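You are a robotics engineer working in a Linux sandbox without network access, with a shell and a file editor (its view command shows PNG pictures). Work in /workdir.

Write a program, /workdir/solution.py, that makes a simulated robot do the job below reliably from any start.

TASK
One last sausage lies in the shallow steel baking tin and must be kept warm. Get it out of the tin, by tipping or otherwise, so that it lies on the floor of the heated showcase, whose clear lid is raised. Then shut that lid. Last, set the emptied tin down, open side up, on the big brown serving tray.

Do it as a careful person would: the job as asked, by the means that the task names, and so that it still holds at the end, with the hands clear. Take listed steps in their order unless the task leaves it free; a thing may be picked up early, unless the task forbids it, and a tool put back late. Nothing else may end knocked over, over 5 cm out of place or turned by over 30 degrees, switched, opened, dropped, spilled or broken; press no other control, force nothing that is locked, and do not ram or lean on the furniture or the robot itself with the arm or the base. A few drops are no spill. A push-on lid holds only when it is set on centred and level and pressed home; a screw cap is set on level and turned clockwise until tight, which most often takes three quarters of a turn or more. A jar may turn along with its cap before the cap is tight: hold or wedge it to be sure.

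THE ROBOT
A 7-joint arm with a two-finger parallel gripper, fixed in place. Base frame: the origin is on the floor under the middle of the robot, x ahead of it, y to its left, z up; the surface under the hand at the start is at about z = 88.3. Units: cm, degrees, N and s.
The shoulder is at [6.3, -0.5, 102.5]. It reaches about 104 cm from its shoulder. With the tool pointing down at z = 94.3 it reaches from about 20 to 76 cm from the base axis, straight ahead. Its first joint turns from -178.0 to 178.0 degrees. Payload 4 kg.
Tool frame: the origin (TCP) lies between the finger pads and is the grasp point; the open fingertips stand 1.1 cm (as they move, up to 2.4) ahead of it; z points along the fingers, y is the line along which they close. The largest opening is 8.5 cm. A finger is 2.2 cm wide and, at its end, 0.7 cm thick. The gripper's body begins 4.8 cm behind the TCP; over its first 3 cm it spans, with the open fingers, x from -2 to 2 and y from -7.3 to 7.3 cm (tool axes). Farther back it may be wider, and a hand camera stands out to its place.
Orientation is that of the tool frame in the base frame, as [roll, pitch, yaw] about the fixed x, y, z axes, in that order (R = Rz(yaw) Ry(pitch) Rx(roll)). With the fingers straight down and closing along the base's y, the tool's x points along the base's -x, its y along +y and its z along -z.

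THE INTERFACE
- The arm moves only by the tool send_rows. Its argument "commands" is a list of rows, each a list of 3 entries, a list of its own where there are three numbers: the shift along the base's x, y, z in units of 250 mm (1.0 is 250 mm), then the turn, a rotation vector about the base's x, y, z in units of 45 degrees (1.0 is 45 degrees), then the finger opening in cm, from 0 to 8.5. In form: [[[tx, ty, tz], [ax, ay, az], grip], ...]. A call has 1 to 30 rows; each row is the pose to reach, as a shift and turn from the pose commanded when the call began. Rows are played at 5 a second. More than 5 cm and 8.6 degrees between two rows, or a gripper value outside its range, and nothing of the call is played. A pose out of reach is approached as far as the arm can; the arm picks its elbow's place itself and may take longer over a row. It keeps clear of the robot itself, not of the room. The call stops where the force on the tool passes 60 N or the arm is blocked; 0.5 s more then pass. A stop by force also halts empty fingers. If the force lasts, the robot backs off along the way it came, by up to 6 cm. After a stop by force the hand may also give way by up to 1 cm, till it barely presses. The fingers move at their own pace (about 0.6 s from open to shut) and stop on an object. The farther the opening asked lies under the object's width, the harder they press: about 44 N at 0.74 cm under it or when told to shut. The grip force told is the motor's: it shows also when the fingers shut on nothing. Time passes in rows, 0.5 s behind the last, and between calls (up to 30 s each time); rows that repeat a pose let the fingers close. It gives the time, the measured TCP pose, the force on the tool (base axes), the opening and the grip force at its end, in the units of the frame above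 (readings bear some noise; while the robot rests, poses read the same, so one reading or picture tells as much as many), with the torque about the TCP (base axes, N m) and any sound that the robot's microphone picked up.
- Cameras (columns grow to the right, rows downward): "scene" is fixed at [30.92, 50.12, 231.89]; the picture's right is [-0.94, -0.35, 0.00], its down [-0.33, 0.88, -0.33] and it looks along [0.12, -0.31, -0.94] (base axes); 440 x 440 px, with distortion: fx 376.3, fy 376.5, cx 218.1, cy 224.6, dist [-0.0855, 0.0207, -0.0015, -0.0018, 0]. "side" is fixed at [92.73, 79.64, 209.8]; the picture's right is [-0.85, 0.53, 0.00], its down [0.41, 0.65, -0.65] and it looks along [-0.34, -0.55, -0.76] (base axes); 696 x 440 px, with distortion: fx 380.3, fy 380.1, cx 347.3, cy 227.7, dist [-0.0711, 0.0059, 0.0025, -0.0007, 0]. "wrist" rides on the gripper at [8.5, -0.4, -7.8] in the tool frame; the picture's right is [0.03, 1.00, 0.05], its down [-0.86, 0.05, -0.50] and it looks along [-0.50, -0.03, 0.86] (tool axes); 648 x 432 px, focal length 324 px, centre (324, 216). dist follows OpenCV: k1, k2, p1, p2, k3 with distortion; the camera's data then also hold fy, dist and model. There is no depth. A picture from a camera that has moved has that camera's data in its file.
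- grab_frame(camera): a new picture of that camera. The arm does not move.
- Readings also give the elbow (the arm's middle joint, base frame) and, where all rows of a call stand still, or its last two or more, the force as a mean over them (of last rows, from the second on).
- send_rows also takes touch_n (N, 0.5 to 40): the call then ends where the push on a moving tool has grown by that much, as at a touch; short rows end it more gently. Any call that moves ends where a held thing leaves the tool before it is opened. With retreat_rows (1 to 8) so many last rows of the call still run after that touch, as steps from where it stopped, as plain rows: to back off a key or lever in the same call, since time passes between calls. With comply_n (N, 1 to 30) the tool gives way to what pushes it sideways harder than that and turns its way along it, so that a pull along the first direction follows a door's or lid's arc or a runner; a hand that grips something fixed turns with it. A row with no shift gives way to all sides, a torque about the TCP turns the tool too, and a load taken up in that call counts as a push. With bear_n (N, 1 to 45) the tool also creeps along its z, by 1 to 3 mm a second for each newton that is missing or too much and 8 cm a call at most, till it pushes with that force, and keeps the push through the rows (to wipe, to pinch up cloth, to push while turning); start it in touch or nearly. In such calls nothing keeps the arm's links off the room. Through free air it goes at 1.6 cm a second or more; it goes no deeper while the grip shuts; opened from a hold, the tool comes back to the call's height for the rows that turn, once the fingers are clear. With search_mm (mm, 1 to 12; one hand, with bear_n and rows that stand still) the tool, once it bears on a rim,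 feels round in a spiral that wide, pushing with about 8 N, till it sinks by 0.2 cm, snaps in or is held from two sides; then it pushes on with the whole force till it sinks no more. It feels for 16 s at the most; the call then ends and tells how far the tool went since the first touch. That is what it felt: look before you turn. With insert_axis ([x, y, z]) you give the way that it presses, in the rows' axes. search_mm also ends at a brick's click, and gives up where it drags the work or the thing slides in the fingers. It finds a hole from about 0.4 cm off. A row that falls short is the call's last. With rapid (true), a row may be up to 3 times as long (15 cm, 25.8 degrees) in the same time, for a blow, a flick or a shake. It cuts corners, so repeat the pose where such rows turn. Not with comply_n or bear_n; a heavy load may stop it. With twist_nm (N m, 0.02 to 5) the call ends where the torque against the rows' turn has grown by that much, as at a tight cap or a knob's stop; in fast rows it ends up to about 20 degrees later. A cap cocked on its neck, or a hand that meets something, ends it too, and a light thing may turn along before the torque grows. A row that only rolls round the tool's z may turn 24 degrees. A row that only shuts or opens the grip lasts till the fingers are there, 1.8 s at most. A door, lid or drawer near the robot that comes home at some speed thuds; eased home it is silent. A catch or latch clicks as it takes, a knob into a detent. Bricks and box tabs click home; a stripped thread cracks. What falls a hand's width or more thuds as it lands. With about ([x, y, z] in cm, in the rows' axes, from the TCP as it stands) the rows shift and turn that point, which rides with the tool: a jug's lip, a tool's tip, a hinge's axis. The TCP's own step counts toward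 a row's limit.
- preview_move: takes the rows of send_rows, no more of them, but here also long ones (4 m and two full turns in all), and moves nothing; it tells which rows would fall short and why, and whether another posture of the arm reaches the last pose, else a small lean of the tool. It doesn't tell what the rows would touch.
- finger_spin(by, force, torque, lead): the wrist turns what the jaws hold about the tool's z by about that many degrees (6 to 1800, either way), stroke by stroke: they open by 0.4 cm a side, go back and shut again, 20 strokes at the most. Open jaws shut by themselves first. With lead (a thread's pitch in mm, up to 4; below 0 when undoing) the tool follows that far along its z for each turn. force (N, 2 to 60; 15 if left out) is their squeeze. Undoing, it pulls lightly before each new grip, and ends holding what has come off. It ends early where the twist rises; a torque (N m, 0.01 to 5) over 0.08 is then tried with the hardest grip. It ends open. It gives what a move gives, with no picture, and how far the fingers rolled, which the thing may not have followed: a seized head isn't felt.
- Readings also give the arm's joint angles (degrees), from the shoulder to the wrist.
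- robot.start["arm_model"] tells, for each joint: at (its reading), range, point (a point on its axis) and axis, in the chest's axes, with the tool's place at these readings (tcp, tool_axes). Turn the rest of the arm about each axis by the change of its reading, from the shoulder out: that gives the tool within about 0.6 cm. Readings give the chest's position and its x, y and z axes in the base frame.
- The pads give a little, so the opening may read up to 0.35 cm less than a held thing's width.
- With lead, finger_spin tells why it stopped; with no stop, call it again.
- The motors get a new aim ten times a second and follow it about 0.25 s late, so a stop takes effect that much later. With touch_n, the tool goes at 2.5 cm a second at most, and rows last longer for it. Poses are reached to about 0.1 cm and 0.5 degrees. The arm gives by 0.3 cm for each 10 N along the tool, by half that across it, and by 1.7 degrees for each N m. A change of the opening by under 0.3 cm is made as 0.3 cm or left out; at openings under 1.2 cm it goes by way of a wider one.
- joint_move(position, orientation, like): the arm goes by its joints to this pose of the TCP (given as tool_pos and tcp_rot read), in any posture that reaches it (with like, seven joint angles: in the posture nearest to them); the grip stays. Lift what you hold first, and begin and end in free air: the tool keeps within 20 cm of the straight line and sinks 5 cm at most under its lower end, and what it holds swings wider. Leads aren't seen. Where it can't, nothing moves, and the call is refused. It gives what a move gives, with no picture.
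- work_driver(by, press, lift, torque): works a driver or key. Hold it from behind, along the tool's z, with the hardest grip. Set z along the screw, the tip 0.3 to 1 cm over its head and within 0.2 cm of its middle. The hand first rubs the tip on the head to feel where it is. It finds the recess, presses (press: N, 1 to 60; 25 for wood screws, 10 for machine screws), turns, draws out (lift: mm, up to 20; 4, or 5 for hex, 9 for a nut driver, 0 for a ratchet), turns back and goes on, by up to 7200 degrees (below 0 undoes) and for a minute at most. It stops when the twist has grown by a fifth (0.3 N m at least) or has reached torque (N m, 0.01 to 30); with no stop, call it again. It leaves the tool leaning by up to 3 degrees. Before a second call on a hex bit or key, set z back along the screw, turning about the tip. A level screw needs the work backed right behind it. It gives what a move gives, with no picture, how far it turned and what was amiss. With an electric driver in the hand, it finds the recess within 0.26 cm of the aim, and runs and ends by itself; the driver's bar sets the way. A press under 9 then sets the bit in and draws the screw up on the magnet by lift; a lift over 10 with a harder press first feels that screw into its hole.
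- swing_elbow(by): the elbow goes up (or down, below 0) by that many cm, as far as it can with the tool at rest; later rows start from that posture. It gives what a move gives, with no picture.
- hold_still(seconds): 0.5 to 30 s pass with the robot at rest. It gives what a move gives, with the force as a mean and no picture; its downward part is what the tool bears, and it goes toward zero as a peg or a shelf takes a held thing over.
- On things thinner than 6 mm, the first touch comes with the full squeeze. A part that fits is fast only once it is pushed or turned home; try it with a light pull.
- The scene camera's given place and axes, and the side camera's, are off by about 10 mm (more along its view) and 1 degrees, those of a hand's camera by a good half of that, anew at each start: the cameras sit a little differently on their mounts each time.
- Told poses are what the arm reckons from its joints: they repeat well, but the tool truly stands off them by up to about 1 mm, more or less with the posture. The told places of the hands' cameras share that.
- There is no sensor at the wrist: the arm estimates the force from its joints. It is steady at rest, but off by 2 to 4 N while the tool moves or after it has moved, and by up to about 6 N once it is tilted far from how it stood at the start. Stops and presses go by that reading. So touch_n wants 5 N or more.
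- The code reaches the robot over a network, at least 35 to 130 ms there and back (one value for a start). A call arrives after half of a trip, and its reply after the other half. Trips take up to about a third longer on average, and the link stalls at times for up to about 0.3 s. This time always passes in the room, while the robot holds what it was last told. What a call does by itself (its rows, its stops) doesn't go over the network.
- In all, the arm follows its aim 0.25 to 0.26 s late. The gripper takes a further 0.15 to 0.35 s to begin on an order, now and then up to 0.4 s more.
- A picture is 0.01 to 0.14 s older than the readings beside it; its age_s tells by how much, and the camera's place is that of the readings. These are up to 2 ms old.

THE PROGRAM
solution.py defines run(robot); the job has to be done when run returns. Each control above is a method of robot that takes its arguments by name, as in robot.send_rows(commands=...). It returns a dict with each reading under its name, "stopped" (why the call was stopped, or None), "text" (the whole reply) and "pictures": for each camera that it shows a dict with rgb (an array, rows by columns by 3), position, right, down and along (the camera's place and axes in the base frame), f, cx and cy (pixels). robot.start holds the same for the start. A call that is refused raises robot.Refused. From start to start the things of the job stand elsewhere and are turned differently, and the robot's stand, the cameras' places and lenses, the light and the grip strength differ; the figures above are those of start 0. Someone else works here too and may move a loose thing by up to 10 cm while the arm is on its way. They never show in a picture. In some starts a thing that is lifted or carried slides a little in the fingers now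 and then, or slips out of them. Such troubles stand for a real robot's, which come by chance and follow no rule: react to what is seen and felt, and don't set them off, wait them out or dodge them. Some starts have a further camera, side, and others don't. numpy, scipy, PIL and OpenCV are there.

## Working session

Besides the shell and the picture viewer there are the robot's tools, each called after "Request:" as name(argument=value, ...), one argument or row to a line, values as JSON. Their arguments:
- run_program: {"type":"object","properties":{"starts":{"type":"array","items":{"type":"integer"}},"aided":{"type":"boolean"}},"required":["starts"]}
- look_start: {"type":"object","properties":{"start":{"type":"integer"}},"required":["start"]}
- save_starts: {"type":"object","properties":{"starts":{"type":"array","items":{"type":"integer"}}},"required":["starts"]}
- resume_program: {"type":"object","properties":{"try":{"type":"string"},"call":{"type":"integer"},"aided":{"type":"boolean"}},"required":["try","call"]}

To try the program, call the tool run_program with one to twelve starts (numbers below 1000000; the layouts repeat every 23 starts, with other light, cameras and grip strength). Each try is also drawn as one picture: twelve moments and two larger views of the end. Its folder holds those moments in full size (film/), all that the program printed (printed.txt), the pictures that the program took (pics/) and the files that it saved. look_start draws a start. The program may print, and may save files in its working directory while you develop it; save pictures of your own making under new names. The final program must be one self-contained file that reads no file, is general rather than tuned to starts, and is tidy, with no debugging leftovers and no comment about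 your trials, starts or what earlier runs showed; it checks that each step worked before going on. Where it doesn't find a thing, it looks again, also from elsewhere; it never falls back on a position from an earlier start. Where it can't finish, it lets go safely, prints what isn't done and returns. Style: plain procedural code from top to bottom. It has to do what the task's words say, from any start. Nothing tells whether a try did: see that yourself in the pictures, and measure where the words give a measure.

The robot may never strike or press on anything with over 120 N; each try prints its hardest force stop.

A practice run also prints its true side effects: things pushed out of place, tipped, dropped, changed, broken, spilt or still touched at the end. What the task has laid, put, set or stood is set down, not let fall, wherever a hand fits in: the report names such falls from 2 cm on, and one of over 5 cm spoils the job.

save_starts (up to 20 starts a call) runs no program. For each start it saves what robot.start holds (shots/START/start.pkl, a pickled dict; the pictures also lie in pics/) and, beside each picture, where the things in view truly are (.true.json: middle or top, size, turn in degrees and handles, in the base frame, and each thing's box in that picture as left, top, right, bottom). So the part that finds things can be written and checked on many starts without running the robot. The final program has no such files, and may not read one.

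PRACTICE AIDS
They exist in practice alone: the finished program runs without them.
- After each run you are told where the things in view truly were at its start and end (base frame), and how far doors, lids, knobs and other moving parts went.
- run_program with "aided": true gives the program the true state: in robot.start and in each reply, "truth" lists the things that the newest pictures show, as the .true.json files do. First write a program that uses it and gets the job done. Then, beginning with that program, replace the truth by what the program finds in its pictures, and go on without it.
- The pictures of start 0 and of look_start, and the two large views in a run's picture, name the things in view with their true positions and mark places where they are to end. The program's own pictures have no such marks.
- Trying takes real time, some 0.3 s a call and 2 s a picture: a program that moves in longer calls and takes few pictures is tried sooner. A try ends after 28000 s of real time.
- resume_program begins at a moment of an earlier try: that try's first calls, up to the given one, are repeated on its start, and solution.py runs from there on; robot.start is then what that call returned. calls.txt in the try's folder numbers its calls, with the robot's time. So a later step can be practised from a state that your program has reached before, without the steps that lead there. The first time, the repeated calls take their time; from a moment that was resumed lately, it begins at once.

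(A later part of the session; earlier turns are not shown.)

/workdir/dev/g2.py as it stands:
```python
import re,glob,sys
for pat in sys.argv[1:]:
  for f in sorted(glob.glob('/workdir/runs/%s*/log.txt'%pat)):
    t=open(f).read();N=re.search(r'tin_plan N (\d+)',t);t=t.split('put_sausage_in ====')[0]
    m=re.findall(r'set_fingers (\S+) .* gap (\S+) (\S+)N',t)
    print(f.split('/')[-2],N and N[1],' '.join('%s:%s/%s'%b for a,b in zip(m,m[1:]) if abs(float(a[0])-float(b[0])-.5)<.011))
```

```bash
cd /workdir/dev; sed -n '420,$p' src/4_steps.py; cat src/9_debug.py
```

```text
    turns = Rotation.from_euler("xyz", fits[:, 3:6], degrees=True).as_matrix()
    return list(zip(fits[:, :3] + turns @ p, turns @ R))


def best_tippings(job, candidates, grips):
    """For each grip (roll, sway) that can do one of the tippings, the best of them."""
    candidates = [(fits, drawback + peril(job, fits).max() ** 2 / 12)
                  for fits, drawback in candidates if tin_keeps_clear(job, fits)]
    best = {}
    for grip in grips if candidates else ():
        stages = np.array([fits for fits, _ in candidates])
        tilted, options = pinch(np.vstack(stages[:, 2:]), TIN_WALL_LEAN, *grip), []
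        for lean in (TIN_WALL_LEAN, 10):
            flat = pinch(np.vstack(stages[:, :2]), lean, *grip)
            for k, (fits, drawback) in enumerate(candidates):
                poses = [raised(flat[2 * k], 3), *flat[2 * k:2 * k + 2], *tilted[4 * k:4 * k + 4]]
                drawback += (TIN_WALL_LEAN - lean) / 20 + (grip[1] / 60) ** 2
                options.append(SimpleNamespace(fits=fits, poses=poses, drawback=drawback))
        if option := roomiest(job, options, hand_balls(2.4), 0.5):
            best[grip] = option
    return best


def tin_keeps_clear(job, fits):
    """Whether the tin keeps off the showcase and the bowl through the fits, or at least gets no nearer."""
    rims = placed(TIN, fits)[:, :3].reshape(len(fits), -1, 3)
    gaps = from_case(job, rims)
    if job.bowl is not None:
        gaps = np.minimum(gaps, from_cylinder(rims, job.bowl, BOWL_RADIUS, job.counter + BOWL_HEIGHT + 2))
    return gaps.min() >= min(1.3, gaps[0].min())


def legs(lifts, landings, drawback):
    """Pairs of a lift and a landing with the same grip, the best first."""
    pairs = [SimpleNamespace(up=lifts[grip], down=landings[grip], onward=None,
                             drawback=drawback + lifts[grip].drawback + landings[grip].drawback)
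             for grip in lifts if grip in landings]
    return sorted(pairs, key=lambda leg: leg.drawback)


def detours(job, tin, tilt, lifts, landings, drawback):
    """Legs to resting places, each with its onward leg to the tray."""
    found = []
    for place in resting_places(job, tin):
        from_there = best_tippings(job, tippings_on_counter(place, tilt, True), landings)
        for onward in legs(from_there, landings, drawback)[:1]:
            down_there = best_tippings(job, tippings_on_counter(place, tilt, False), lifts)
            for leg in legs(lifts, down_there, onward.drawback)[:1]:
                leg.onward = onward
                found.append(leg)
    return found


def tin_way(job, leg):
    """A course that carries the tilted tin low over the counter, and the drawback of its worst place for a slip.

    It is sought on a grid of the tin's place along the showcase's axes and of its turn.
    """
    def at(cells):
        x, y, yaw = ((cells - first) * spacing).T
        shift, turned = np.column_stack([x, y, 0 * x]) @ axes.T, about_upright(yaw)
        tcp = start[:3] + shift + turned.apply(ends[0, :3] - start[:3])
        fits = start + np.column_stack([shift, np.outer(yaw, [0, 0, 1, 0])])
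        return np.column_stack([tcp, turned.apply(ends[0, 3:])[:, :2], ends[0, 5] + yaw]), peril(job, fits)

    start, axes = leg.up.fits[-1], turn(z=job.case[5])
    ends = course_of(job, [leg.up.poses[-1], leg.down.poses[-1]])
    span = np.array([*((leg.down.fits[-1] - start)[:3] @ axes)[:2], ends[1, 5] - ends[0, 5]])
    spacing, margin = np.array([2, 2, 9]), np.array([6, 6, 9])
    count = np.round(span / spacing).astype(int)
    first, shape = margin + np.maximum(0, -count), 2 * margin + abs(count) + 1
    course, perils = at(np.indices(shape).reshape(3, -1).T)
    p, R = leg.up.poses[-1]
    sag = turn(*TIN_SAG * pose_of(start)[1][:, 1])
    balls = np.vstack([hand_balls(0.5), in_tool((p, sag.T @ R), tin_balls(start))])
    lack = np.concatenate([shortfall(job, ends, part, balls, 3, 1.5) for part in np.array_split(course, 30)])
    costs = 5 * lack ** 2 + 1000 * np.maximum(0, lack - 0.8) + 0.5 * perils ** 2
    chain = cheapest_chain(costs.reshape(shape), first, first + count)
    course, perils = at(gaussian_filter1d(chain.astype(float), 1, axis=0))
    course = np.vstack([ends[0], course[1:-1], ends[1]])
    if not passable(job, course, balls):
        raise Setback("found no free way for the tin")
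    return course, 2.5 * max(0, perils.max() - 2.5)


def best_leg(job, candidates, best):
    """The best of the legs that the arm can follow from where it is, unless the best so far is as good."""
    for leg in sorted(candidates, key=lambda leg: leg.drawback)[:40]:
        if leg.drawback < best.drawback - 0.5:
            with suppress(Setback):
                leg.way, perilous = tin_way(job, leg)
                leg.drawback += perilous + (tin_way(job, leg.onward)[1] if leg.onward else 0)
                up, down = course_of(job, leg.up.poses), course_of(job, leg.down.poses[::-1])
                leg.approach = free_way(job, leg.up.poses[0], hand_balls(job.gap))
                awkward = strain(job, np.vstack([leg.approach, up, leg.way, down]))
                leg.drawback += 2 * awkward
                if awkward < 1 and leg.drawback < best.drawback:
                    best = leg
    return best


def tin_plan(job, tin):
    """The leg that brings the tin to the tray or, where one grip will not do well, to a place for another.

    The weaker the grip, the steeper the tin is to hang, as far as the arm and the room allow.
    """
    safe = np.degrees(np.arccos(np.clip(job.strength / (TIN_LEVEL_GRIP * tin[6] ** 2), 0.42, 0.8)))
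    best = SimpleNamespace(drawback=np.inf)
    for resting, tilt in product((False, True), np.arange(safe, 12, -8)):
        drawback = (safe - tilt) ** 2 / 50 * (1 + resting) + 10 * job.rests * resting
        if best.drawback > drawback + 4 + 5 * resting:
            lifts = best_tippings(job, tippings_on_counter(tin, tilt, True), GRIPS)
            landings = best_tippings(job, tippings_on_tray(job, tin, tilt), GRIPS)
            if resting:
                best = best_leg(job, detours(job, tin, tilt, lifts, landings, drawback), best)
            else:
                best = best_leg(job, legs(lifts, landings, drawback), best)
    if np.isinf(best.drawback):
        raise Setback("no grip on the tin reaches the tray")
    return best


def pick_tin(job, tin):
    """Pinch the tin's wall where it is at the last moment. Gives the leg to go from there."""
    for _ in range(3):
        tin = tin_from_near(job, tin)
        leg = tin_plan(job, tin)
        job.opening = 2.6
        go(job, leg.approach, 4)
        if still_there(TIN_SEEN, snapshot(job), tin):
            break
    for step, narrower in ((0.4, 1.25), (0.2, 0)):
        if not feel(job, (leg.up.poses[1][0][2] - 2.6 - job.p[2]) * UP, step=step):
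            raise Setback("the fingers found nothing under the tin's wall")
        set_fingers(job, narrower, rows=6)
    for _ in range(3):
        if job.squeeze < 0.9 * job.strength:
            set_fingers(job, 1.25)
            set_fingers(job, 0, rows=6)
    take(job, tin[:3], tin_balls(tin))
    if not holding(job) or job.gap > 1:
        raise Setback("the fingers missed the tin's wall")
    return leg


def set_tin_down(job, leg):
    """Ease the held tin off the counter, tip it up, carry it hanging, and lay it down, its low edge first."""
    up, down = course_of(job, [(job.p, job.R), *leg.up.poses[1:]]), course_of(job, leg.down.poses[:0:-1])
    try:
        for course, step in ((up[:2], 0.3), (up[1:3], 0.6), (up[2:], 1.2), (leg.way, 2), (down, 1.5)):
            go(job, course, step)
            if not holding(job):
                raise Setback("the tin slipped out")
        feel(job, -2.8 * UP, force=8, step=0.25)
    finally:
        job.tin_spot = surface_under(job, job.p + job.R @ job.held.middle)
    job.set_down = holding(job) and job.p[2] < leg.down.poses[1][0][2]
    release(job)
    move(job, backed((job.p, job.R), 2), leg.down.poses[0], step=1.2)


def put_tin_on_tray(job):
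    if job.strength is None:
        set_fingers(job, 0, rows=7)
        job.strength = job.squeeze
    for _ in range(4):
        if not job.set_down or np.linalg.norm(job.tin_spot - job.tray[:3]) > 6:
            straighten_arm(job)
        find_tray(job)
        tin = find_tin(job)
        if room_on_tray(job, tin) > -0.8 and (job.set_down or job.setbacks > 3):
            return
        set_tin_down(job, pick_tin(job, tin))
        job.rests += 1
    raise Setback("the tin is not within the tray")


# ---------------------------------------------------------------- the job

def attempt(job, step):
    """Do a step, anew after each setback. Tells whether it worked in the end."""
    job.set_down = False
    for job.setbacks in range(10):
        try:
            step(job)
            return True
        except (Setback, job.robot.Refused) as setback:
            print(f"{step.__name__}: {setback}")
            let_go(job)
    return False


def run(robot):
    arm, chest = robot.start["arm_model"], np.array(robot.start["chest position"])
    job = SimpleNamespace(
        robot=robot, arm=arm, chest=chest, shoulder=chest + [*arm["point"][0][:2], 0],
        opening=8.5, strength=None, mount=np.zeros(6), counter=COUNTER_ABOUT, setbacks=0, rests=0,
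        held=None, case=None, lid=55, tray=None, bowl=None, sausage_spot=None, tin_spot=None, set_down=False)
    note(job, robot.start)
    tasks = [(put_sausage_in, "laying the sausage in the showcase"), (shut_lid, "shutting the lid"),
             (put_tin_on_tray, "setting the tin on the serving tray")]
    if attempt(job, draw_back) and attempt(job, survey):
        while tasks and attempt(job, tasks[0][0]):
            tasks.pop(0)
        attempt(job, straighten_arm)
    print("Not done: " + ", ".join(name for _, name in tasks) + "." if tasks else "The job is done.")


import time as _time
np.set_printoptions(precision=2, suppress=True, linewidth=200)
_T = {}
_LOG = []
_last = {}
def _log(*a):
    with open("log.txt", "a") as f:
        print("t%.0f" % _last.get("clock", 0), *a, file=f)
def _wrap(name, after):
    inner = globals()[name]
    def outer(*a, **k):
        t = _time.time()
        try:
            r = inner(*a, **k)
        except Exception as e:
            _log(name, "RAISED", repr(e)[:150]); raise
        s = after(r, *a, **k)
        if s is not None: _log(name, s, "(%.0fs)" % (_time.time() - t))
        return r
    outer.__name__ = name
    globals()[name] = outer
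def _truth(r):
    for o in r.get("truth") or []: _T[o["name"]] = o
def _t(n):
    o = _T.get(n)
    if not o: return ""
    return " TRUE %s" % o["now"] if "now" in o else " TRUE %s yaw %s tilt %s" % (o["centre"], o["yaw"], o["tilt"])
def _note(r, job, reply):
    _last.update(reply); _truth(reply)
    for l in reply["text"].split("\n"):
        if "sound" in l or "hear" in l: _log("SOUND", l)
def _state(job):
    return "p %s gap %.2f %.1fN F %s q %s" % (job.p, job.gap, job.squeeze, _last["wrist_force"], np.round(job.joints).astype(int))
_wrap("note", _note)
_names = {id(CASE_WHOLE): "case", id(CASE_SHARP): "case2", id(LID): "showcase lid", id(TIN_SEEN): "baking tray", id(TRAY): "serving tray", id(BOWL): "bowl"}
_wrap("search", lambda r, o, *a, **k: "%s %s %.2f%s" % (_names.get(id(o)), r[0], r[1], _t(_names.get(id(o)))))
_wrap("fit_case_and_mount", lambda r, *a: "%s %s %s" % (*r, _T.get("heated showcase floor", {}).get("top", "")))
_wrap("sausage_in", lambda r, *a: r and "%s w%.2f h%.0f o%.2f %s%s" % (r.middle, r.width, r.heading, r.oddness, r.inside, _t("sausage")))
_wrap("follow", lambda r, job, c, *a, **k: "%s -> %s | %s | %s" % (k or "", c[-1].round(1), _state(job), (r or "")[:60]))
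_wrap("set_fingers", lambda r, job, o, *a, **k: "%.2f %s" % (o, _state(job)) if o < 8 else None)
_wrap("close_gently", lambda r, job, o: _state(job))
def _grip(t):
    return min(product((20, 10), (90, -90), range(-50, 51, 10)), key=lambda g: abs(pinch(t.fits, *g)[0][1] - t.poses[0][1]).sum())
_wrap("tin_way", lambda r, job, plan: setattr(plan, "beside", r[1]))
_wrap("tin_plan", lambda r, job, tin: "N %.0f tilt %.0f grip %s %s bowl %.1f d %.1f room %.1f %s" % (job.strength, r.up.fits[-1, 4], _grip(r.up), _grip(r.down)[0], r.beside, r.drawback, room_on_tray(job, r.down.fits[0]), r.down.fits[0]))
_wrap("still_there", lambda r, *a: r)
_PICS = []
def _snap(r, job):
    import pickle
    _PICS.append(dict({k: v for k, v in r.items() if k not in ("rgb", "hidden")}, tool=(job.p, job.R, job.gap), truth=dict(_T),
                      job={k: v for k, v in vars(job).items() if k != "robot"}))
    pickle.dump(_PICS, open("snaps.pkl", "wb"))
    return len(_PICS)
_wrap("snapshot", _snap)
for _n in ("survey", "put_sausage_in", "shut_lid", "put_tin_on_tray"): _wrap(_n, lambda r, job: "==== DONE")
_run = run
class _Robot:
    def __init__(s, r): s.r = r
    def __getattr__(s, n): return getattr(s.r, n)
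    def grab_frame(s, **k):
        r = s.r.grab_frame(**k); _truth(r); return r
def run(robot):
    _run(_Robot(robot))
```

```bash
cd /workdir/dev; cat src/2_vision.py; cat lg.sh; grep -n -i "60 N\|force on" ../runs/047_start122/*.txt | cut -c1-260 | head
```

```text
# ---------------------------------------------------------------- pictures

def camera_axes(picture):
    return np.array([picture["right"], picture["down"], picture["along"]], float).T


def remounted(picture, error):
    """The picture with its camera shifted and turned by error, in the camera's own axes."""
    axes = camera_axes(picture)
    right, down, along = (axes @ turn(*error[3:])).T
    return dict(picture, position=picture["position"] + axes @ error[:3], right=right, down=down, along=along)


def project(picture, points):
    """Pixels and depths of points."""
    x, y, depth = ((points - picture["position"]) @ camera_axes(picture)).T
    x, y = x / np.maximum(depth, 1), y / np.maximum(depth, 1)
    if picture.get("dist") is not None:
        k1, k2, p1, p2, k3 = picture["dist"]
        r = np.minimum(x * x + y * y, 2)
        gain = 1 + r * (k1 + r * (k2 + r * k3))
        x, y = (x * gain + 2 * p1 * x * y + p2 * (r + 2 * x * x),
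                y * gain + 2 * p2 * x * y + p1 * (r + 2 * y * y))
    fx, fy = picture["f"], picture.get("fy") or picture["f"]
    return np.stack([picture["cx"] + fx * x, picture["cy"] + fy * y], -1), depth


def rays(picture, columns, rows):
    """Lines of sight of the hand camera's pixels."""
    x, y = (columns - picture["cx"]) / picture["f"], (rows - picture["cy"]) / picture["f"]
    return unit(np.stack([x, y, np.ones_like(x)], -1) @ camera_axes(picture).T)


def in_view(picture, pixels, depth):
    height, width = picture["rgb"].shape[:2]
    seen = (depth > 3) & (pixels > 2).all(1) & (pixels < [width - 3, height - 3]).all(1)
    if "hidden" in picture:
        columns, rows = np.where(seen, pixels.T, 0).astype(int)
        seen &= ~picture["hidden"][rows, columns]
    return seen


def hidden_by(picture, pose, balls):
    """Mask of the pixels that balls, given in tool axes, cover."""
    height, width = picture["rgb"].shape[:2]
    rows, columns = np.mgrid[0:height:3, 0:width:3]
    centres = balls[:, :3] @ pose[1].T + pose[0] - picture["position"]
    ahead = np.maximum(rays(picture, columns, rows) @ centres.T, 0)
    covered = ((centres ** 2).sum(1) - ahead ** 2 < (balls[:, 3] + 0.5) ** 2).any(-1)
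    return cv2.resize(covered.astype(np.uint8), (width, height)) > 0


def snapshot(job):
    """A picture of the hand camera, corrected for its mount, with the fingers masked."""
    picture = remounted(job.robot.grab_frame(camera="wrist")["pictures"]["wrist"], job.mount)
    picture["hidden"] = hidden_by(picture, (job.p, job.R), finger_balls(job.gap))
    return picture


def placed(outline, fits):
    """The outline's rows in the base frame, for one fit after the other."""
    fits = np.atleast_2d(fits)
    back = Rotation.from_euler("xyz", fits[:, 3:6], degrees=True).inv().as_matrix()
    rows = np.tile(outline, (len(fits), 1, 1))
    rows[..., :3] = outline[:, :3] @ back * fits[:, 6, None, None] + fits[:, None, :3]
    rows[..., 3:6] = outline[:, 3:6] @ back
    return rows.reshape(-1, 8)


def drawn(picture, rows):
    """Pixels of placed rows, their normals to the left, and which of them are in view."""
    pixels, depth = project(picture, rows[:, :3])
    along = unit(project(picture, rows[:, :3] + 0.1 * rows[:, 3:6])[0] - pixels)
    normals = along[:, ::-1] * [1, -1]
    pixels = pixels + normals * (rows[:, 6] * picture["f"] / np.maximum(depth, 1))[:, None]
    return pixels, normals, in_view(picture, pixels, depth)


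def edge_maps(picture, reach):
    """How clear an edge lies within reach of each pixel: 16 sided directions, then 8 plain ones."""
    grey = cv2.GaussianBlur(np.log(picture["rgb"].astype(np.float32).mean(2) + 25), (0, 0), 1.0)
    gx, gy = cv2.Sobel(grey, -1, 1, 0) / 8, cv2.Sobel(grey, -1, 0, 1) / 8
    maps = []
    for angle in np.arange(16) * np.pi / 8:
        c, s = np.float32([np.cos(angle), np.sin(angle)])
        strength = np.maximum(0, gx * c + gy * s - 1.5 * abs(gy * c - gx * s)) ** 2
        maps.append(strength / (strength + 0.022 ** 2))
    maps += [np.maximum(maps[k], maps[k + 8]) for k in range(8)]
    disc = cv2.getStructuringElement(cv2.MORPH_ELLIPSE, (2 * reach + 1,) * 2)
    maps = [cv2.GaussianBlur(cv2.dilate(m, disc), (0, 0), 0.5 * reach + 0.3) for m in maps]
    return np.array([m - 0.7 * cv2.blur(m, (8 * reach + 21,) * 2) for m in maps])


def agreement(outline, pictures, fits, slack):
    """For each fit, how well the pictures show the outline to within slack: 0 not at all, 1 fully."""
    total, count = np.zeros(len(fits)), np.zeros(len(fits))
    for picture in pictures:
        distance = np.linalg.norm(placed(outline, fits[0])[:, :3].mean(0) - picture["position"])
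        maps = edge_maps(picture, int(min(12, 0.6 * slack * picture["f"] / distance)))
        for start in range(0, len(fits), 1000):
            part = slice(start, start + 1000)
            rows = placed(outline, fits[part])
            pixels, normals, seen = drawn(picture, rows)
            direction = np.round(np.arctan2(normals[:, 1], normals[:, 0]) * 8 / np.pi).astype(int)
            layer = np.where(rows[:, 7] > 0, direction % 16, 16 + direction % 8)
            u, v = np.where(seen, pixels.T, 0).round().astype(int)
            total[part] += (maps[layer, v, u] * seen).reshape(-1, len(outline)).mean(1)
            count[part] += seen.reshape(-1, len(outline)).mean(1)
    return total / np.maximum(count + 0.2, 1.1)


def search(outline, pictures, middle, span, allowed=None, budget=30000):
    """The best fit within middle +- span, from coarse to fine, and its agreement."""
    middle, span = np.array(middle, float), np.array(span, float)
    size = np.sqrt((outline[:, :3] ** 2).sum(1).mean())
    step = np.array([1, 1, 1, 57 / size, 57 / size, 57 / size, 1 / size])
    slack = 0.3
    while (cells := np.prod(np.maximum(1, 2 * span / (step * slack)))) > budget:
        slack *= 1.2
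    fits = middle + span * RANDOM.uniform(-1, 1, (int(min(budget, 200 + 4 * cells)), 7))
    keep = 300
    while True:
        if allowed:
            fits = fits[allowed(fits)]
        if not len(fits):
            return middle, 0.0
        scores = agreement(outline, pictures, fits, slack)
        fits = fits[np.argsort(-scores)]
        if slack < 0.15:
            return fits[0], scores.max()
        distinct = np.unique(np.round(fits / (1.5 * step * slack)), axis=0, return_index=True)[1]
        fits = fits[np.sort(distinct)][:keep]
        nearby = np.repeat(fits, 15, 0) + 0.45 * step * slack * RANDOM.normal(size=(15 * len(fits), 7))
        fits = np.clip(np.vstack([fits, nearby]), middle - span, middle + span)
        slack, keep = 0.65 * slack, max(40, int(0.6 * keep))


def nearest_edges(picture, rows, reach):
    """For placed sided rows, the strongest edge within reach pixels across each."""
    grey = cv2.GaussianBlur(picture["rgb"].astype(np.float32).mean(2), (0, 0), 0.8)
    pixels, normals, seen = drawn(picture, rows)
    offsets = np.arange(-reach - 1, reach + 1.01, 0.25)
    line = pixels[:, None] + normals[:, None] * offsets[:, None]
    profile = map_coordinates(grey, [line[..., 1], line[..., 0]], order=1, mode="nearest")
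    rise = profile[:, 8:] - profile[:, :-8]
    best = rise.argmax(1)
    seen &= (rise.max(1) > 4) & (best > 0) & (best < rise.shape[1] - 1)
    return pixels + normals * offsets[best + 4, None], normals, seen


def fit_case_and_mount(pictures, case):
    """The showcase's exact fit and the error of the hand camera's mount, from several views."""
    def unpack(x):
        return case + [*x[6:9], 0, 0, x[9], 0], x[:6]

    def views(x):
        fit, error = unpack(x)
        return [(remounted(picture, error), placed(CASE_SHARP, fit)) for picture in pictures]

    def misses(x):
        off = np.concatenate([((drawn(*view)[0] - pixels) * normals).sum(1)[seen]
                              for view, (pixels, normals, seen) in zip(views(x), edges)])
        return np.r_[np.sign(off) * np.sqrt(np.log1p((4 * off / reach) ** 2)), x[:6] / 0.6, x[6:] / 3]

    x = np.zeros(10)
    for reach in (16, 10, 6, 4, 3, 3):
        edges = [nearest_edges(*view, reach) for view in views(x)]
        x = least_squares(misses, x, max_nfev=15).x
    return unpack(x)


def sausage_in(job, picture):
    """The red patch of a sausage's size and shape in a picture of the hand camera, or None."""
    rgb = cv2.GaussianBlur(picture["rgb"].astype(np.float32), (0, 0), 1.0) + 8
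    pale = ~picture["hidden"] & (rgb.min(2) > 0.7 * rgb.max(2)) & (rgb.min(2) > 60)
    if pale.any():
        rgb /= np.median(rgb[pale], axis=0)
    red = (rgb[..., 0] > 0.46 * rgb.sum(2)) & ~picture["hidden"]
    red = cv2.morphologyEx(red.astype(np.uint8), cv2.MORPH_OPEN, np.ones((3, 3), np.uint8))
    count, labels, stats, _ = cv2.connectedComponentsWithStats(red)
    found = []
    for label in 1 + np.flatnonzero(stats[1:, cv2.CC_STAT_AREA] > 60):
        patch = labels == label
        rows, columns = np.nonzero(patch)
        sight = rays(picture, columns, rows)
        if sight[:, 2].max() > -0.3:
            continue
        for inside, surface in ((True, job.case[2]), (False, job.counter + 0.2)):
            points = picture["position"] + sight * ((surface + 1.1 - picture["position"][2]) / sight[:, 2:])
            if in_case(job, points.mean(0)):
                break
        spread, axes = np.linalg.eigh(np.cov(points[:, :2].T))
        width, length = np.sqrt(12 * spread)
        ring = (cv2.dilate(patch.astype(np.uint8), np.ones((17, 17), np.uint8)) > 0) & ~patch
        on_grey = (rgb[ring][:, 0] < 0.39 * rgb[ring].sum(1)).mean()
        oddness = abs(length - 9.1) / 3.2 + abs(width - 2.1) / 1.4 + 2 * max(0, 0.85 - on_grey)
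        if oddness < 1 and np.linalg.norm(points.mean(0) - job.shoulder) < 100:
            found.append(SimpleNamespace(middle=points.mean(0), width=width, inside=inside, oddness=oddness,
                                         heading=np.degrees(np.arctan2(axes[1, 1], axes[0, 1]))))
    return min(found, key=lambda sausage: sausage.oddness, default=None)


def mean_over(outline, fits, picture, values):
    """For each fit, the mean of the pixels' values at the outline's points in view, or NaN."""
    pixels, depth = project(picture, placed(outline, fits)[:, :3])
    seen = in_view(picture, pixels, depth)
    columns, rows = np.where(seen, pixels.T, 0).astype(int)
    return np.ma.array(values[rows, columns], mask=~seen).reshape(len(fits), -1).mean(1).filled(np.nan)


def on_counter(job, fits):
    """Which of the fits lie behind the counter's front and within the arm's reach."""
    near = np.linalg.norm(fits[:, :2] - job.shoulder[:2], axis=1) < 110
    return near & (to_own(job.case, fits[:, :3])[:, 0] > COUNTER_FRONT)


def tray_in(job, pictures, spot, distance):
    """The tray's fit within that distance of the spot, or None. It is darker than what is round it."""
    def possible(fits):
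        darker = [mean_over(TRAY_INSIDE, fits, *view) < mean_over(TRAY_OUTSIDE, fits, *view) - 0.4
                  for view in zip(pictures, shades)]
        return on_counter(job, fits) & np.any(darker, axis=0)

    shades = [np.log(cv2.blur(picture["rgb"][..., 1].astype(np.float32), (7, 7)) + 25) for picture in pictures]
    tray, score = search(TRAY, pictures, [*spot[:2], job.counter, 0, 0, 0, 1.03],
                         [distance, distance, 0, 0, 0, 95, 0.12], possible, 1500 * distance)
    return tray if score > 0.33 else None


def note_bowl(job, pictures, spot, distance):
    """Bring the bowl's place up to date, if the pictures show it within that distance of the spot."""
    bowl, score = search(BOWL, pictures, [*spot[:2], job.counter, 0, 0, 0, 1],
                         [distance, distance, 0, 0, 0, 0, 0.08], lambda fits: on_counter(job, fits))
    if score > 0.42:
        job.bowl = bowl[:3]


def tin_in(job, picture, spot):
    """The tin's fit near the spot, or None. It lies beside the showcase; its floor is plain and not dark."""
    def possible(fits):
        beside = from_case(job, placed(TIN[::3], fits)[:, :3]).reshape(len(fits), -1).min(1) > -1
        return beside & on_counter(job, fits) & (mean_over(TIN_FLOOR, fits, picture, unlike) < 0.15)

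    grey = cv2.GaussianBlur(picture["rgb"][..., 1].astype(np.float32), (0, 0), 1.5)
    contrast = cv2.morphologyEx(np.log(grey + 25), cv2.MORPH_GRADIENT, np.ones((13, 13), np.uint8))
    unlike = (contrast > 0.2) | (grey < 0.24 * np.percentile(grey, 85))
    height = job.counter
    for _ in range(2):
        tin, score = search(TIN_SEEN, [picture], [*spot[:2], height, 0, 0, 0, job.tray[6]],
                            [16, 16, 0, 0, 0, 95, 0.025], possible)
        if height > job.counter or (abs(to_own(job.tray, tin[:3])[:2]) > TRAY_HALF * job.tray[6]).any():
            break
        height += TRAY_FLOOR
    return tin if score > 0.2 else None


def still_there(outline, picture, fit):
    """Whether the picture shows the thing as well at its known place as anywhere round it."""
    here = search(outline, [picture], fit, [0.5, 0.5, 0.3, 0, 0, 1.5, 0])[1]
    return here > max(0.08, 0.85 * search(outline, [picture], fit, [11, 11, 0, 0, 0, 20, 0], budget=8000)[1])


#!/bin/sh
# usage: lg.sh run from_pattern [grep pattern]
sed -n "/$2/,\$p" /workdir/runs/$1/log.txt | sed 's/  */ /g; s/stopped in row \([0-9]*\): the force.*(/TOUCH \1 (/; s/ ([0-9]*s*)*$//; s/ 0\. 0\. / /' | grep -v "roomiest {'drawback" | grep -E "${3:-.}" | cut -c1-210
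../runs/047_start122/log.txt:33:t70 follow {'touch_n': 6} -> [ 36.5   9.8  89.5  -0.5 -20.1  -1.3] | p [36.51  9.81 90.93] gap 4.40 0.3N F [-3.3, 0.5, 5.1] q [ 13   4 -14 137  27  23 -52] | stopped in row 15: the force on the tool changed by as much  (5s)
../runs/047_start122/log.txt:60:t115 follow {'touch_n': 6} -> [ 61.6  -9.8  98.2  -0.5 -19.9  -1.5] | p [61.71 -9.78 99.28] gap 2.16 1.7N F [-0.6, 0.5, 0.4] q [ 13  27  38  90 -29  52  32] | stopped in row 20: the force on the tool changed by as much  (6s)
../runs/047_start122/log.txt:79:t149 follow {'touch_n': 12} -> [ 44.4 -19.4 111.5  -2.4 -70.1 -91.8] | p [ 44.84 -19.39 113.52] gap 1.68 1.9N F [-2.6, -1.6, 1.3] q [ 42 -42  65 137 -23  -2 -28] | stopped in row 7: the force on the tool changed by as much a (2s
../runs/047_start122/log.txt:106:t205 follow {'touch_n': 6} -> [ 29.4  10.3  89.7 -10.2  -9.7  88.3] | p [29.36 10.33 90.75] gap 2.59 0.0N F [1.7, 0.2, 1.1] q [ 39   5  -2 134  21  43  32] | stopped in row 13: the force on the tool changed by as much  (4s)
../runs/047_start122/log.txt:108:t208 follow {'touch_n': 6} -> [ 29.4  10.3  89.7 -10.2  -9.7  88.3] | p [29.35 10.34 90.76] gap 1.28 0.0N F [1.2, 0.3, 0.0] q [ 39   5  -2 134  21  43  32] | stopped in row 3: the force on the tool changed by as much a (1s)
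../runs/047_start122/log.txt:132:t267 follow {'touch_n': 6} -> [ 28.3  10.3  89.7 -10.1  -9.8  89.9] | p [28.34 10.31 90.76] gap 2.56 0.1N F [0.6, -0.3, -0.3] q [ 51   3   9 136  20  42  33] | stopped in row 14: the force on the tool changed by as much  (5s)
../runs/047_start122/log.txt:134:t270 follow {'touch_n': 6} -> [ 28.3  10.3  89.7 -10.   -9.7  89.7] | p [28.33 10.33 90.78] gap 1.25 0.0N F [-0.3, 0.8, 0.1] q [ 51   3   9 136  20  42  33] | stopped in row 3: the force on the tool changed by as much a (2s)
../runs/047_start122/log.txt:159:t329 follow {'touch_n': 6} -> [26.5 10.2 89.7 -9.8 -9.9 90.5] | p [26.55 10.18 90.75] gap 2.56 0.1N F [0.9, 0.7, -0.9] q [ 46   2   1 138  20  43  30] | stopped in row 14: the force on the tool changed by as much  (4s)
../runs/047_start122/log.txt:161:t332 follow {'touch_n': 6} -> [26.5 10.2 89.7 -9.7 -9.8 90.2] | p [26.46 10.19 90.76] gap 1.28 0.1N F [0.7, -0.7, -1.9] q [ 46   1   1 138  20  43  30] | stopped in row 3: the force on the tool changed by as much a (2s)
../runs/047_start122/log.txt:165:t339 follow  -> [ 27.9  14.2 107.2 -10.4  16.5  92.4] | p [23.76 11.36 95.5 ] gap 0.40 41.1N F [-3.2, 2.5, -2.7] q [ 47  -4   0 130  12  58  35] | stopped in row 5: the force on the tool passed its limit at  (3s)
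```

```bash
cd /workdir/dev; ./lg.sh 047_start122 "shut_lid ==" "plan|follow|RAISED|SOUND|baking" | head -80; cat ../runs/047_start122/printed.txt; python3 g2.py 047
```

```text
t161 follow -> [ 25.3 8.3 117.8 -0. 0. 23.4] | p [ 25.24 8.33 117.83] gap 0.00 32.4N F [0.3, 1.3, -0.5] q [ 16 -14 -5 94 -1 100 2] |
t165 follow -> [ 66.2 31. 123.1 20.6 -40. 27.3] | p [ 66.22 30.97 123.09] gap 0.00 32.5N F [-2.4, -0.2, -2.7] q [22 21 -9 64 5 51 -2] |
t172 follow -> [ 33.8 8.7 110.6 8.9 -28.6 17.3] | p [ 33.83 8.66 110.53] gap 8.51 0.1N F [-1.1, -0.9, -2.1] q [ 27 -25 5 121 5 54 -6] |
t173 search baking tray [37.37 9.95 88.27 -1.76 1.03] 0.41 TRUE [37.5, 9.9, 88.9] yaw -92.0 tilt 1
t175 follow -> [ 34.1 8.9 101.3 9.1 -28.6 17.6] | p [ 34.04 8.85 101.28] gap 8.51 0.1N F [-1.3, 0.4, -1.0] q [ 25 -20 5 136 6 34 -7] |
t176 search baking tray [37.49 9.75 88.27 -0.99 1.04] 0.43 TRUE [37.5, 9.9, 88.9] yaw -92.0 tilt 1
t176 tin_plan N 32 tilt 37 grip (10, -90, -10) 20 bowl 0.0 d 8.1 room -40.4 [ 35.63 19.53 89.57 302.67 1.04]
t201 follow -> [ 29.3 10.3 95.3 -10.2 -9.7 88.1] | p [29.37 10.28 95.28] gap 2.59 0.0N F [1.2, 0.8, -0.3] q [ 39 -1 -2 129 18 53 37] |
t201 search baking tray [37.35 10.22 88.57 -1.49 1.04] 0.15 TRUE [37.5, 9.9, 88.9] yaw -92.0 tilt 1
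t201 search baking tray [37.52 9.75 88.27 0.51 1.04] 0.15 TRUE [37.5, 9.9, 88.9] yaw -92.0 tilt 1
t205 follow {'touch_n': 6} -> [ 29.4 10.3 89.7 -10.2 -9.7 88.3] | p [29.36 10.33 90.75] gap 2.59 0.0N F [1.7, 0.2, 1.1] q [ 39 5 -2 134 21 43 32] | TOUCH 13
t208 follow {'touch_n': 6} -> [ 29.4 10.3 89.7 -10.2 -9.7 88.3] | p [29.35 10.34 90.76] gap 1.28 0.0N F [1.2, 0.3, 0.0] q [ 39 5 -2 134 21 43 32] | TOUCH 3
t212 follow -> [ 29.3 10.3 92.3 -10.2 -9.7 88.1] | p [29.29 10.26 92.14] gap 0.51 41.0N F [0.3, 0.0, -1.7] q [ 38 3 -2 133 20 46 33] |
t214 follow -> [ 26.8 10.3 92.3 -10.2 -9.7 88.1] | p [26.8 10.39 92.23] gap 0.00 35.3N F [-0.6, -0.5, -2.5] q [ 40 0 -4 135 19 47 31] | stopped in row 5: the held thing left the tool; the commande
t214 put_tin_on_tray RAISED Setback('stopped in row 5: the held thing left the tool; the commanded pose is now the measured one')
t217 follow {'touch_n': 12} -> [ 26.3 11. 95.6 -10.1 -9.2 88.7] | p [26.26 11.04 95.64] gap 1.41 0.0N F [1.4, 1.6, -0.9] q [ 41 -4 -6 130 16 55 33] |
t220 follow -> [ 25.3 8.3 117.8 -0. -0. 23.4] | p [ 25.19 8.3 117.82] gap 1.41 0.0N F [2.2, -0.4, -1.4] q [ 25 -14 2 94 0 100 0] |
t223 follow -> [ 66.3 31.1 123.1 20.6 -40. 27.3] | p [ 66.36 31.04 122.98] gap 1.41 0.0N F [-1.6, -0.3, -0.7] q [28 21 2 64 -2 51 1] |
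t230 follow -> [ 31.6 8.8 109.3 9.8 -28.4 19. ] | p [ 31.55 8.82 109.28] gap 8.51 0.0N F [-2.2, -0.5, -0.4] q [ 38 -29 8 125 11 54 -14] |
t230 search baking tray [36.45 10.11 88.27 0.28 1.04] 0.43 TRUE [36.5, 10.2, 88.9] yaw -90.0 tilt 1
t233 follow -> [ 33.2 9. 101.3 9.5 -28.5 18.4] | p [ 33.17 9.03 101.24] gap 8.51 0.0N F [-0.8, -0.4, -1.3] q [ 36 -22 11 137 12 35 -15] |
t234 search baking tray [36.53 9.93 88.27 0.42 1.05] 0.44 TRUE [36.5, 10.2, 88.9] yaw -90.0 tilt 1
t234 tin_plan N 32 tilt 37 grip (10, -90, -10) 20 bowl 0.0 d 7.7 room -42.5 [ 34.48 17.11 89.57 308.04 1.05]
t262 follow -> [ 28.3 10.3 95.3 -10. -10. 89.5] | p [28.31 10.27 95.31] gap 2.56 0.0N F [1.0, 0.3, -1.8] q [ 52 -3 9 130 18 53 36] |
t262 search baking tray [36.43 10.4 88.54 -0.29 1.05] 0.15 TRUE [36.5, 10.2, 88.9] yaw -90.0 tilt 1
t262 search baking tray [36.54 10.26 88.27 1.6 1.05] 0.15 TRUE [36.5, 10.2, 88.9] yaw -90.0 tilt 1
t267 follow {'touch_n': 6} -> [ 28.3 10.3 89.7 -10.1 -9.8 89.9] | p [28.34 10.31 90.76] gap 2.56 0.1N F [0.6, -0.3, -0.3] q [ 51 3 9 136 20 42 33] | TOUCH 14
t270 follow {'touch_n': 6} -> [ 28.3 10.3 89.7 -10. -9.7 89.7] | p [28.33 10.33 90.78] gap 1.25 0.0N F [-0.3, 0.8, 0.1] q [ 51 3 9 136 20 42 33] | TOUCH 3
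t274 follow -> [ 28.3 10.3 92.3 -10. -10. 89.5] | p [28.32 10.22 92.13] gap 0.51 41.5N F [0.9, 0.4, -0.8] q [ 51 1 9 134 20 45 34] |
t275 follow -> [ 25.8 10.3 92.3 -10. -10. 89.5] | p [25.85 10.31 92.31] gap 0.48 41.5N F [3.1, 0.3, -0.7] q [ 53 -1 6 136 20 48 29] |
t277 follow -> [ 29.8 10.3 107.3 -10.3 16.6 91.9] | p [28.38 10.29 99.74] gap 0.00 35.4N F [0.7, 2.0, -1.3] q [ 44 5 16 113 3 76 62] | stopped in row 8: the held thing left the tool; the commande
t277 put_tin_on_tray RAISED Setback('stopped in row 8: the held thing left the tool; the commanded pose is now the measured one')
t281 follow {'touch_n': 12} -> [ 29. 10.9 103.1 -10. 9.5 91.3] | p [ 28.96 10.94 103.13] gap 1.41 0.0N F [1.3, 0.2, -0.6] q [ 44 4 15 107 3 82 62] |
t283 follow -> [ 25.3 8.3 117.8 -0. -0. 23.4] | p [ 25.22 8.28 117.83] gap 1.41 0.0N F [0.3, 1.1, -1.1] q [ 37 -15 9 94 2 100 -4] |
t288 follow -> [ 66.3 31.1 123.1 20.6 -40. 27.3] | p [ 66.4 31.18 123.03] gap 1.41 0.0N F [-2.9, -0.6, -2.8] q [26 21 -3 64 2 51 -1] |
t295 follow -> [ 31.9 8.9 109.3 9.7 -28.4 18.9] | p [ 31.86 8.89 109.32] gap 8.51 0.1N F [-0.1, 1.1, -2.0] q [ 32 -28 6 124 8 54 -10] |
t296 search baking tray [34.56 9.99 88.27 -0.56 1.04] 0.44 TRUE [34.8, 10.1, 88.8] yaw -90.0 tilt 1
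t298 follow -> [ 34.6 10. 101.7 5. -14.2 19.3] | p [ 34.55 10. 101.76] gap 8.51 0.0N F [-0.8, 1.3, -1.2] q [ 34 -10 12 122 3 52 -4] |
t299 search baking tray [34.68 9.9 88.27 0.88 1.04] 0.43 TRUE [34.8, 10.1, 88.8] yaw -90.0 tilt 1
t299 tin_plan N 32 tilt 37 grip (10, -90, -10) 20 bowl 0.0 d 7.3 room -38.0 [ 34.32 23.11 89.57 235.65 1.04]
t325 follow -> [ 26.5 10.2 95.3 -9.9 -10.1 90. ] | p [26.47 10.16 95.32] gap 2.56 0.1N F [-1.0, 0.6, -0.7] q [ 47 -5 2 132 17 54 35] |
t325 search baking tray [34.73 10.4 88.47 1.77 1.04] 0.17 TRUE [34.8, 10.1, 88.8] yaw -90.0 tilt 1
t325 search baking tray [34.78 9.83 88.27 2.17 1.04] 0.16 TRUE [34.8, 10.1, 88.8] yaw -90.0 tilt 1
t329 follow {'touch_n': 6} -> [26.5 10.2 89.7 -9.8 -9.9 90.5] | p [26.55 10.18 90.75] gap 2.56 0.1N F [0.9, 0.7, -0.9] q [ 46 2 1 138 20 43 30] | TOUCH 14
t332 follow {'touch_n': 6} -> [26.5 10.2 89.7 -9.7 -9.8 90.2] | p [26.46 10.19 90.76] gap 1.28 0.1N F [0.7, -0.7, -1.9] q [ 46 1 1 138 20 43 30] | TOUCH 3
t336 follow -> [ 26.5 10.2 92.3 -9.9 -10.1 90. ] | p [26.53 10.23 92.22] gap 0.48 41.9N F [0.1, -1.6, -0.3] q [ 46 -1 1 136 20 46 31] |
t338 follow -> [ 24. 10.2 92.3 -9.9 -10.1 90. ] | p [23.98 10.11 92.31] gap 0.48 41.7N F [2.7, -1.5, -0.3] q [ 48 -3 -2 138 19 48 26] |
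t339 follow -> [ 27.9 14.2 107.2 -10.4 16.5 92.4] | p [23.76 11.36 95.5 ] gap 0.40 41.1N F [-3.2, 2.5, -2.7] q [ 47 -4 0 130 12 58 35] | TOUCH 5
t339 put_tin_on_tray RAISED Setback('TOUCH 5 (the readings are from after the stop); the commanded pose is now the measur
t341 follow -> [ 26.5 10.2 91.1 -9.7 -10.4 89.8] | p [22.85 10.69 90.77] gap 0.64 44.0N F [-47.5, 2.5, 9.0] q [ 46 -1 -1 139 14 45 30] | the arm fell short
t342 follow {'touch_n': 6} -> [22.8 10.7 88.3 -8.1 -6.1 87.3] | p [22.79 10.67 90.89] gap 0.64 42.8N F [-5.4, 1.4, -0.7] q [ 46 -2 -2 139 15 45 28] | TOUCH 2
t346 follow {'touch_n': 12} -> [22.3 11.2 94.4 -8. -7.6 86.9] | p [22.54 11.18 94.2 ] gap 2.00 0.1N F [1.2, 0.9, -1.5] q [ 46 -5 -3 134 12 54 31] |
t349 follow -> [ 25.3 8.3 117.8 -0. -0. 23.4] | p [ 25.22 8.29 117.79] gap 2.00 0.0N F [0.8, 1.4, -1.4] q [ 29 -14 4 94 1 100 -2] |
t353 follow -> [ 66.3 31.1 123.1 20.6 -40. 27.3] | p [ 66.36 31.04 123.19] gap 2.00 0.0N F [-2.0, -1.8, -1.1] q [31 20 6 64 -4 51 2] |
t360 follow -> [ 28.5 9.6 109.3 11.7 -27.6 23. ] | p [ 28.47 9.5 109.29] gap 8.51 0.0N F [0.1, 1.2, -0.7] q [ 36 -33 5 126 8 57 -11] |
t361 search baking tray [31.19 10.1 88.27 -1.3 1.05] 0.43 TRUE [31.2, 10.3, 88.7] yaw -92.0 tilt 0
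t364 follow -> [ 28.8 7.6 101.3 21.9 -20.5 46.8] | p [ 28.77 7.63 101.23] gap 8.51 0.0N F [-0.6, 1.9, -1.2] q [ 57 -35 35 138 11 45 19] |
t364 search baking tray [30.98 10.17 88.27 -0.91 1.04] 0.40 TRUE [31.2, 10.3, 88.7] yaw -92.0 tilt 0
t364 tin_way RAISED Setback('found no free way for the tin')
t364 tin_plan N 32 tilt 37 grip (10, -90, -10) 20 bowl 0.0 d 5.0 room -41.4 [ 31.66 20.25 89.57 236.17 1.04]
t397 follow -> [ 22.8 10.7 95.3 -10.2 -9.7 88.2] | p [22.87 10.72 95.3 ] gap 2.64 0.0N F [0.1, 1.1, -1.7] q [ 66 -7 10 134 18 57 23] |
t397 search baking tray [31.07 9.67 88.02 -1.81 1.04] 0.15 TRUE [31.2, 10.3, 88.7] yaw -92.0 tilt 0
t397 search baking tray [30.92 10.1 88.27 -2.22 1.04] 0.15 TRUE [31.2, 10.3, 88.7] yaw -92.0 tilt 0
t401 follow {'touch_n': 6} -> [ 22.9 10.7 89.7 -10.3 -9.6 88.3] | p [22.83 10.72 90.77] gap 2.64 0.1N F [1.3, 0.9, -0.4] q [ 64 -1 10 140 20 45 20] | TOUCH 14
t405 follow {'touch_n': 6} -> [ 22.8 10.7 89.7 -10.2 -9.6 88.3] | p [22.83 10.74 90.76] gap 1.25 0.0N F [1.0, 0.9, 0.0] q [ 64 -1 10 140 20 45 20] | TOUCH 3
t408 follow -> [ 22.8 10.7 92.3 -10.2 -9.7 88.2] | p [22.82 10.71 92.27] gap 0.48 41.7N F [-2.6, 1.5, 0.4] q [ 64 -4 10 138 19 49 20] |
t410 follow -> [ 20.3 10.8 92.3 -10.2 -9.7 88.2] | p [20.45 10.72 92.27] gap 0.48 41.4N F [1.4, -0.2, -1.5] q [ 67 -5 6 140 18 51 16] |
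t414 follow -> [ 24.2 6.7 107.2 -9.9 16.9 90.6] | p [ 24.14 6.68 107.24] gap 0.40 40.4N F [0.6, 0.1, -4.1] q [ 53 -1 30 106 2 95 67] |
t419 follow -> [ 33.2 21.9 107.2 19.5 -0.9 -32.3] | p [ 33.26 21.92 107.21] gap 0.40 40.2N F [-1.0, 0.5, -6.1] q [ 53 -2 28 107 -17 67 -51] |
t422 follow -> [ 36.8 27.1 92.2 -10.8 19.5 -35.6] | p [36.74 27.13 92.19] gap 0.40 40.0N F [1.7, 1.1, -3.4] q [ 55 38 28 84 -17 85 -60] |
t424 follow {'touch_n': 8} -> [ 36.7 27.1 89.4 -10.5 19.2 -36. ] | p [36.81 27.15 90.99] gap 0.35 40.5N F [1.2, 1.5, -2.0] q [ 54 40 27 84 -17 84 -60] | TOUCH 8
t427 follow -> [ 36.8 27.1 95.2 -10.8 19.5 -35.6] | p [36.73 27.15 95.12] gap 1.79 0.0N F [1.9, -0.2, 0.6] q [ 55 36 28 81 -15 89 -61] |
t429 follow -> [ 25.3 8.3 117.8 -0. -0. 23.4] | p [ 25.3 8.29 117.83] gap 1.79 0.1N F [2.2, 0.1, -0.5] q [ 58 -16 23 94 6 101 -11] |
t434 follow -> [ 66.3 31.1 123.1 20.6 -40. 27.3] | p [ 66.38 31.14 123.05] gap 1.79 0.0N F [-2.3, -0.6, -1.0] q [25 21 -3 64 2 51 -1] |
t440 follow -> [ 33.4 21.5 109.4 9.3 -11.8 38.1] | p [ 33.29 21.38 109.43] gap 8.48 0.0N F [0.5, 1.1, 0.5] q [ 28 -6 -9 105 -1 66 2] |
t441 search baking tray [31.61 19.97 88.27 56.53 1.05] 0.42 TRUE [31.6, 20.0, 88.8] yaw 146.0 tilt 1
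t444 follow -> [ 31.6 20. 101.7 9.2 -11.8 37.9] | p [ 31.56 20.03 101.77] gap 8.48 0.0N F [-0.5, -0.1, -1.8] q [ 27 -6 -9 119 -2 51 3] |
t444 search baking tray [31.67 19.86 88.27 55.67 1.04] 0.43 TRUE [31.6, 20.0, 88.8] yaw 146.0 tilt 1
t444 tin_plan N 32 tilt 37 grip (20, -90, 20) 20 bowl 0.0 d 1.3 room 3.5 [ 77.78 37.06 90.27 -48.3 1.04]
t453 follow -> [ 35.8 27.4 95.3 -27.3 -6. -30.8] | p [35.84 27.3 95.17] gap 2.59 0.0N F [1.7, 2.1, -1.4] q [ 53 32 -6 88 22 82 -98] |
put_tin_on_tray: stopped in row 5: the held thing left the tool; the commanded pose is now the measured one
put_tin_on_tray: stopped in row 8: the held thing left the tool; the commanded pose is now the measured one
put_tin_on_tray: stopped in row 5: the force on the tool passed its limit at 60 N (the readings are from after the stop); the commanded pose is now the measured one
The job is done.
047_start103 27 2.14:2.21/0.1 2.12:2.07/0.0 2.10:2.07/0.1 2.08:2.07/0.1 2.06:2.07/0.1 2.04:2.07/0.0 2.02:2.00/0.2 2.00:2.00/0.1 1.98:2.00/0.0 1.96:2.00/0.0 1.94:1.96/1.5
047_start113 19 2.42:2.42/0.2 2.40:2.42/0.0 2.38:2.42/0.1 2.36:2.42/0.1 2.34:2.42/0.1 2.32:2.31/0.3 2.30:2.31/0.1 2.28:2.31/0.1 2.26:2.31/0.1 2.24:2.27/1.2
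047_start114 32 2.33:2.28/0.1 2.31:2.28/0.0 2.29:2.28/0.1 2.27:2.28/0.1 2.25:2.28/0.1 2.23:2.21/0.1 2.21:2.21/0.0 2.19:2.21/0.0 2.17:2.21/0.0 2.15:2.21/0.0 2.13:2.11/1.2
047_start115 31 2.44:2.39/0.0 2.42:2.39/0.0 2.40:2.39/0.1 2.38:2.39/0.1 2.36:2.39/0.1 2.34:2.32/0.6 2.32:2.32/0.2 2.30:2.32/0.2 2.28:2.32/0.0 2.26:2.28/1.5
047_start116 30 2.17:2.20/0.0 2.15:2.20/0.0 2.13:2.20/0.0 2.11:2.08/0.9 2.09:2.08/0.0 2.07:2.08/0.0 2.05:2.08/0.0 2.03:2.04/1.5
047_start120 16 2.13:2.12/0.0 2.11:2.12/0.0 2.09:2.12/0.2 2.07:2.03/0.1 2.05:2.03/0.2 2.03:2.03/0.1 2.01:2.03/0.1 1.99:2.03/0.1 1.97:1.96/0.3 1.95:1.96/0.1 1.93:1.96/0.1 1.91:1.96/0.1 1.89:1.93/0.7 1.87:1.93/0.6 1.85:1.93/1.3
047_start121 22 2.07:2.08/0.0 2.05:2.08/0.1 2.03:2.05/0.6 2.01:2.05/1.1
047_start122 32 2.35:2.40/0.0 2.33:2.27/0.0 2.31:2.27/0.0 2.29:2.27/0.1 2.27:2.27/0.1 2.25:2.27/0.1 2.23:2.21/0.5 2.21:2.21/0.1 2.19:2.21/0.0 2.17:2.21/0.2 2.15:2.16/1.7
047_start123 23 2.25:2.24/0.1 2.23:2.24/0.0 2.21:2.24/0.0 2.19:2.24/0.2 2.17:2.12/0.1 2.15:2.12/0.1 2.13:2.12/0.0 2.11:2.12/0.1 2.09:2.12/0.1 2.07:2.08/0.3 2.05:2.08/0.3 2.03:2.08/0.1 2.01:2.04/1.6
047_start124 31 2.38:2.40/0.1 2.36:2.40/0.1 2.34:2.40/0.1 2.32:2.28/0.1 2.30:2.28/0.0 2.28:2.28/0.0 2.26:2.28/0.1 2.24:2.28/0.0 2.22:2.20/0.3 2.20:2.24/0.3 2.18:2.24/0.5 2.16:2.20/1.3
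047_start134 35 2.42:2.41/0.0 2.40:2.41/0.0 2.38:2.41/0.2 2.36:2.41/0.2 2.34:2.41/0.1 2.32:2.27/0.5 2.30:2.27/0.1 2.28:2.27/0.1 2.26:2.27/0.0 2.24:2.24/1.1
047_start141 27 2.29:2.29/0.1 2.27:2.29/0.1 2.25:2.29/0.1 2.23:2.21/0.0 2.21:2.21/0.1 2.19:2.21/0.0 2.17:2.21/0.1 2.15:2.21/0.1 2.13:2.13/0.4 2.11:2.13/0.2 2.09:2.13/0.3 2.07:2.13/0.1 2.05:2.08/1.5
```

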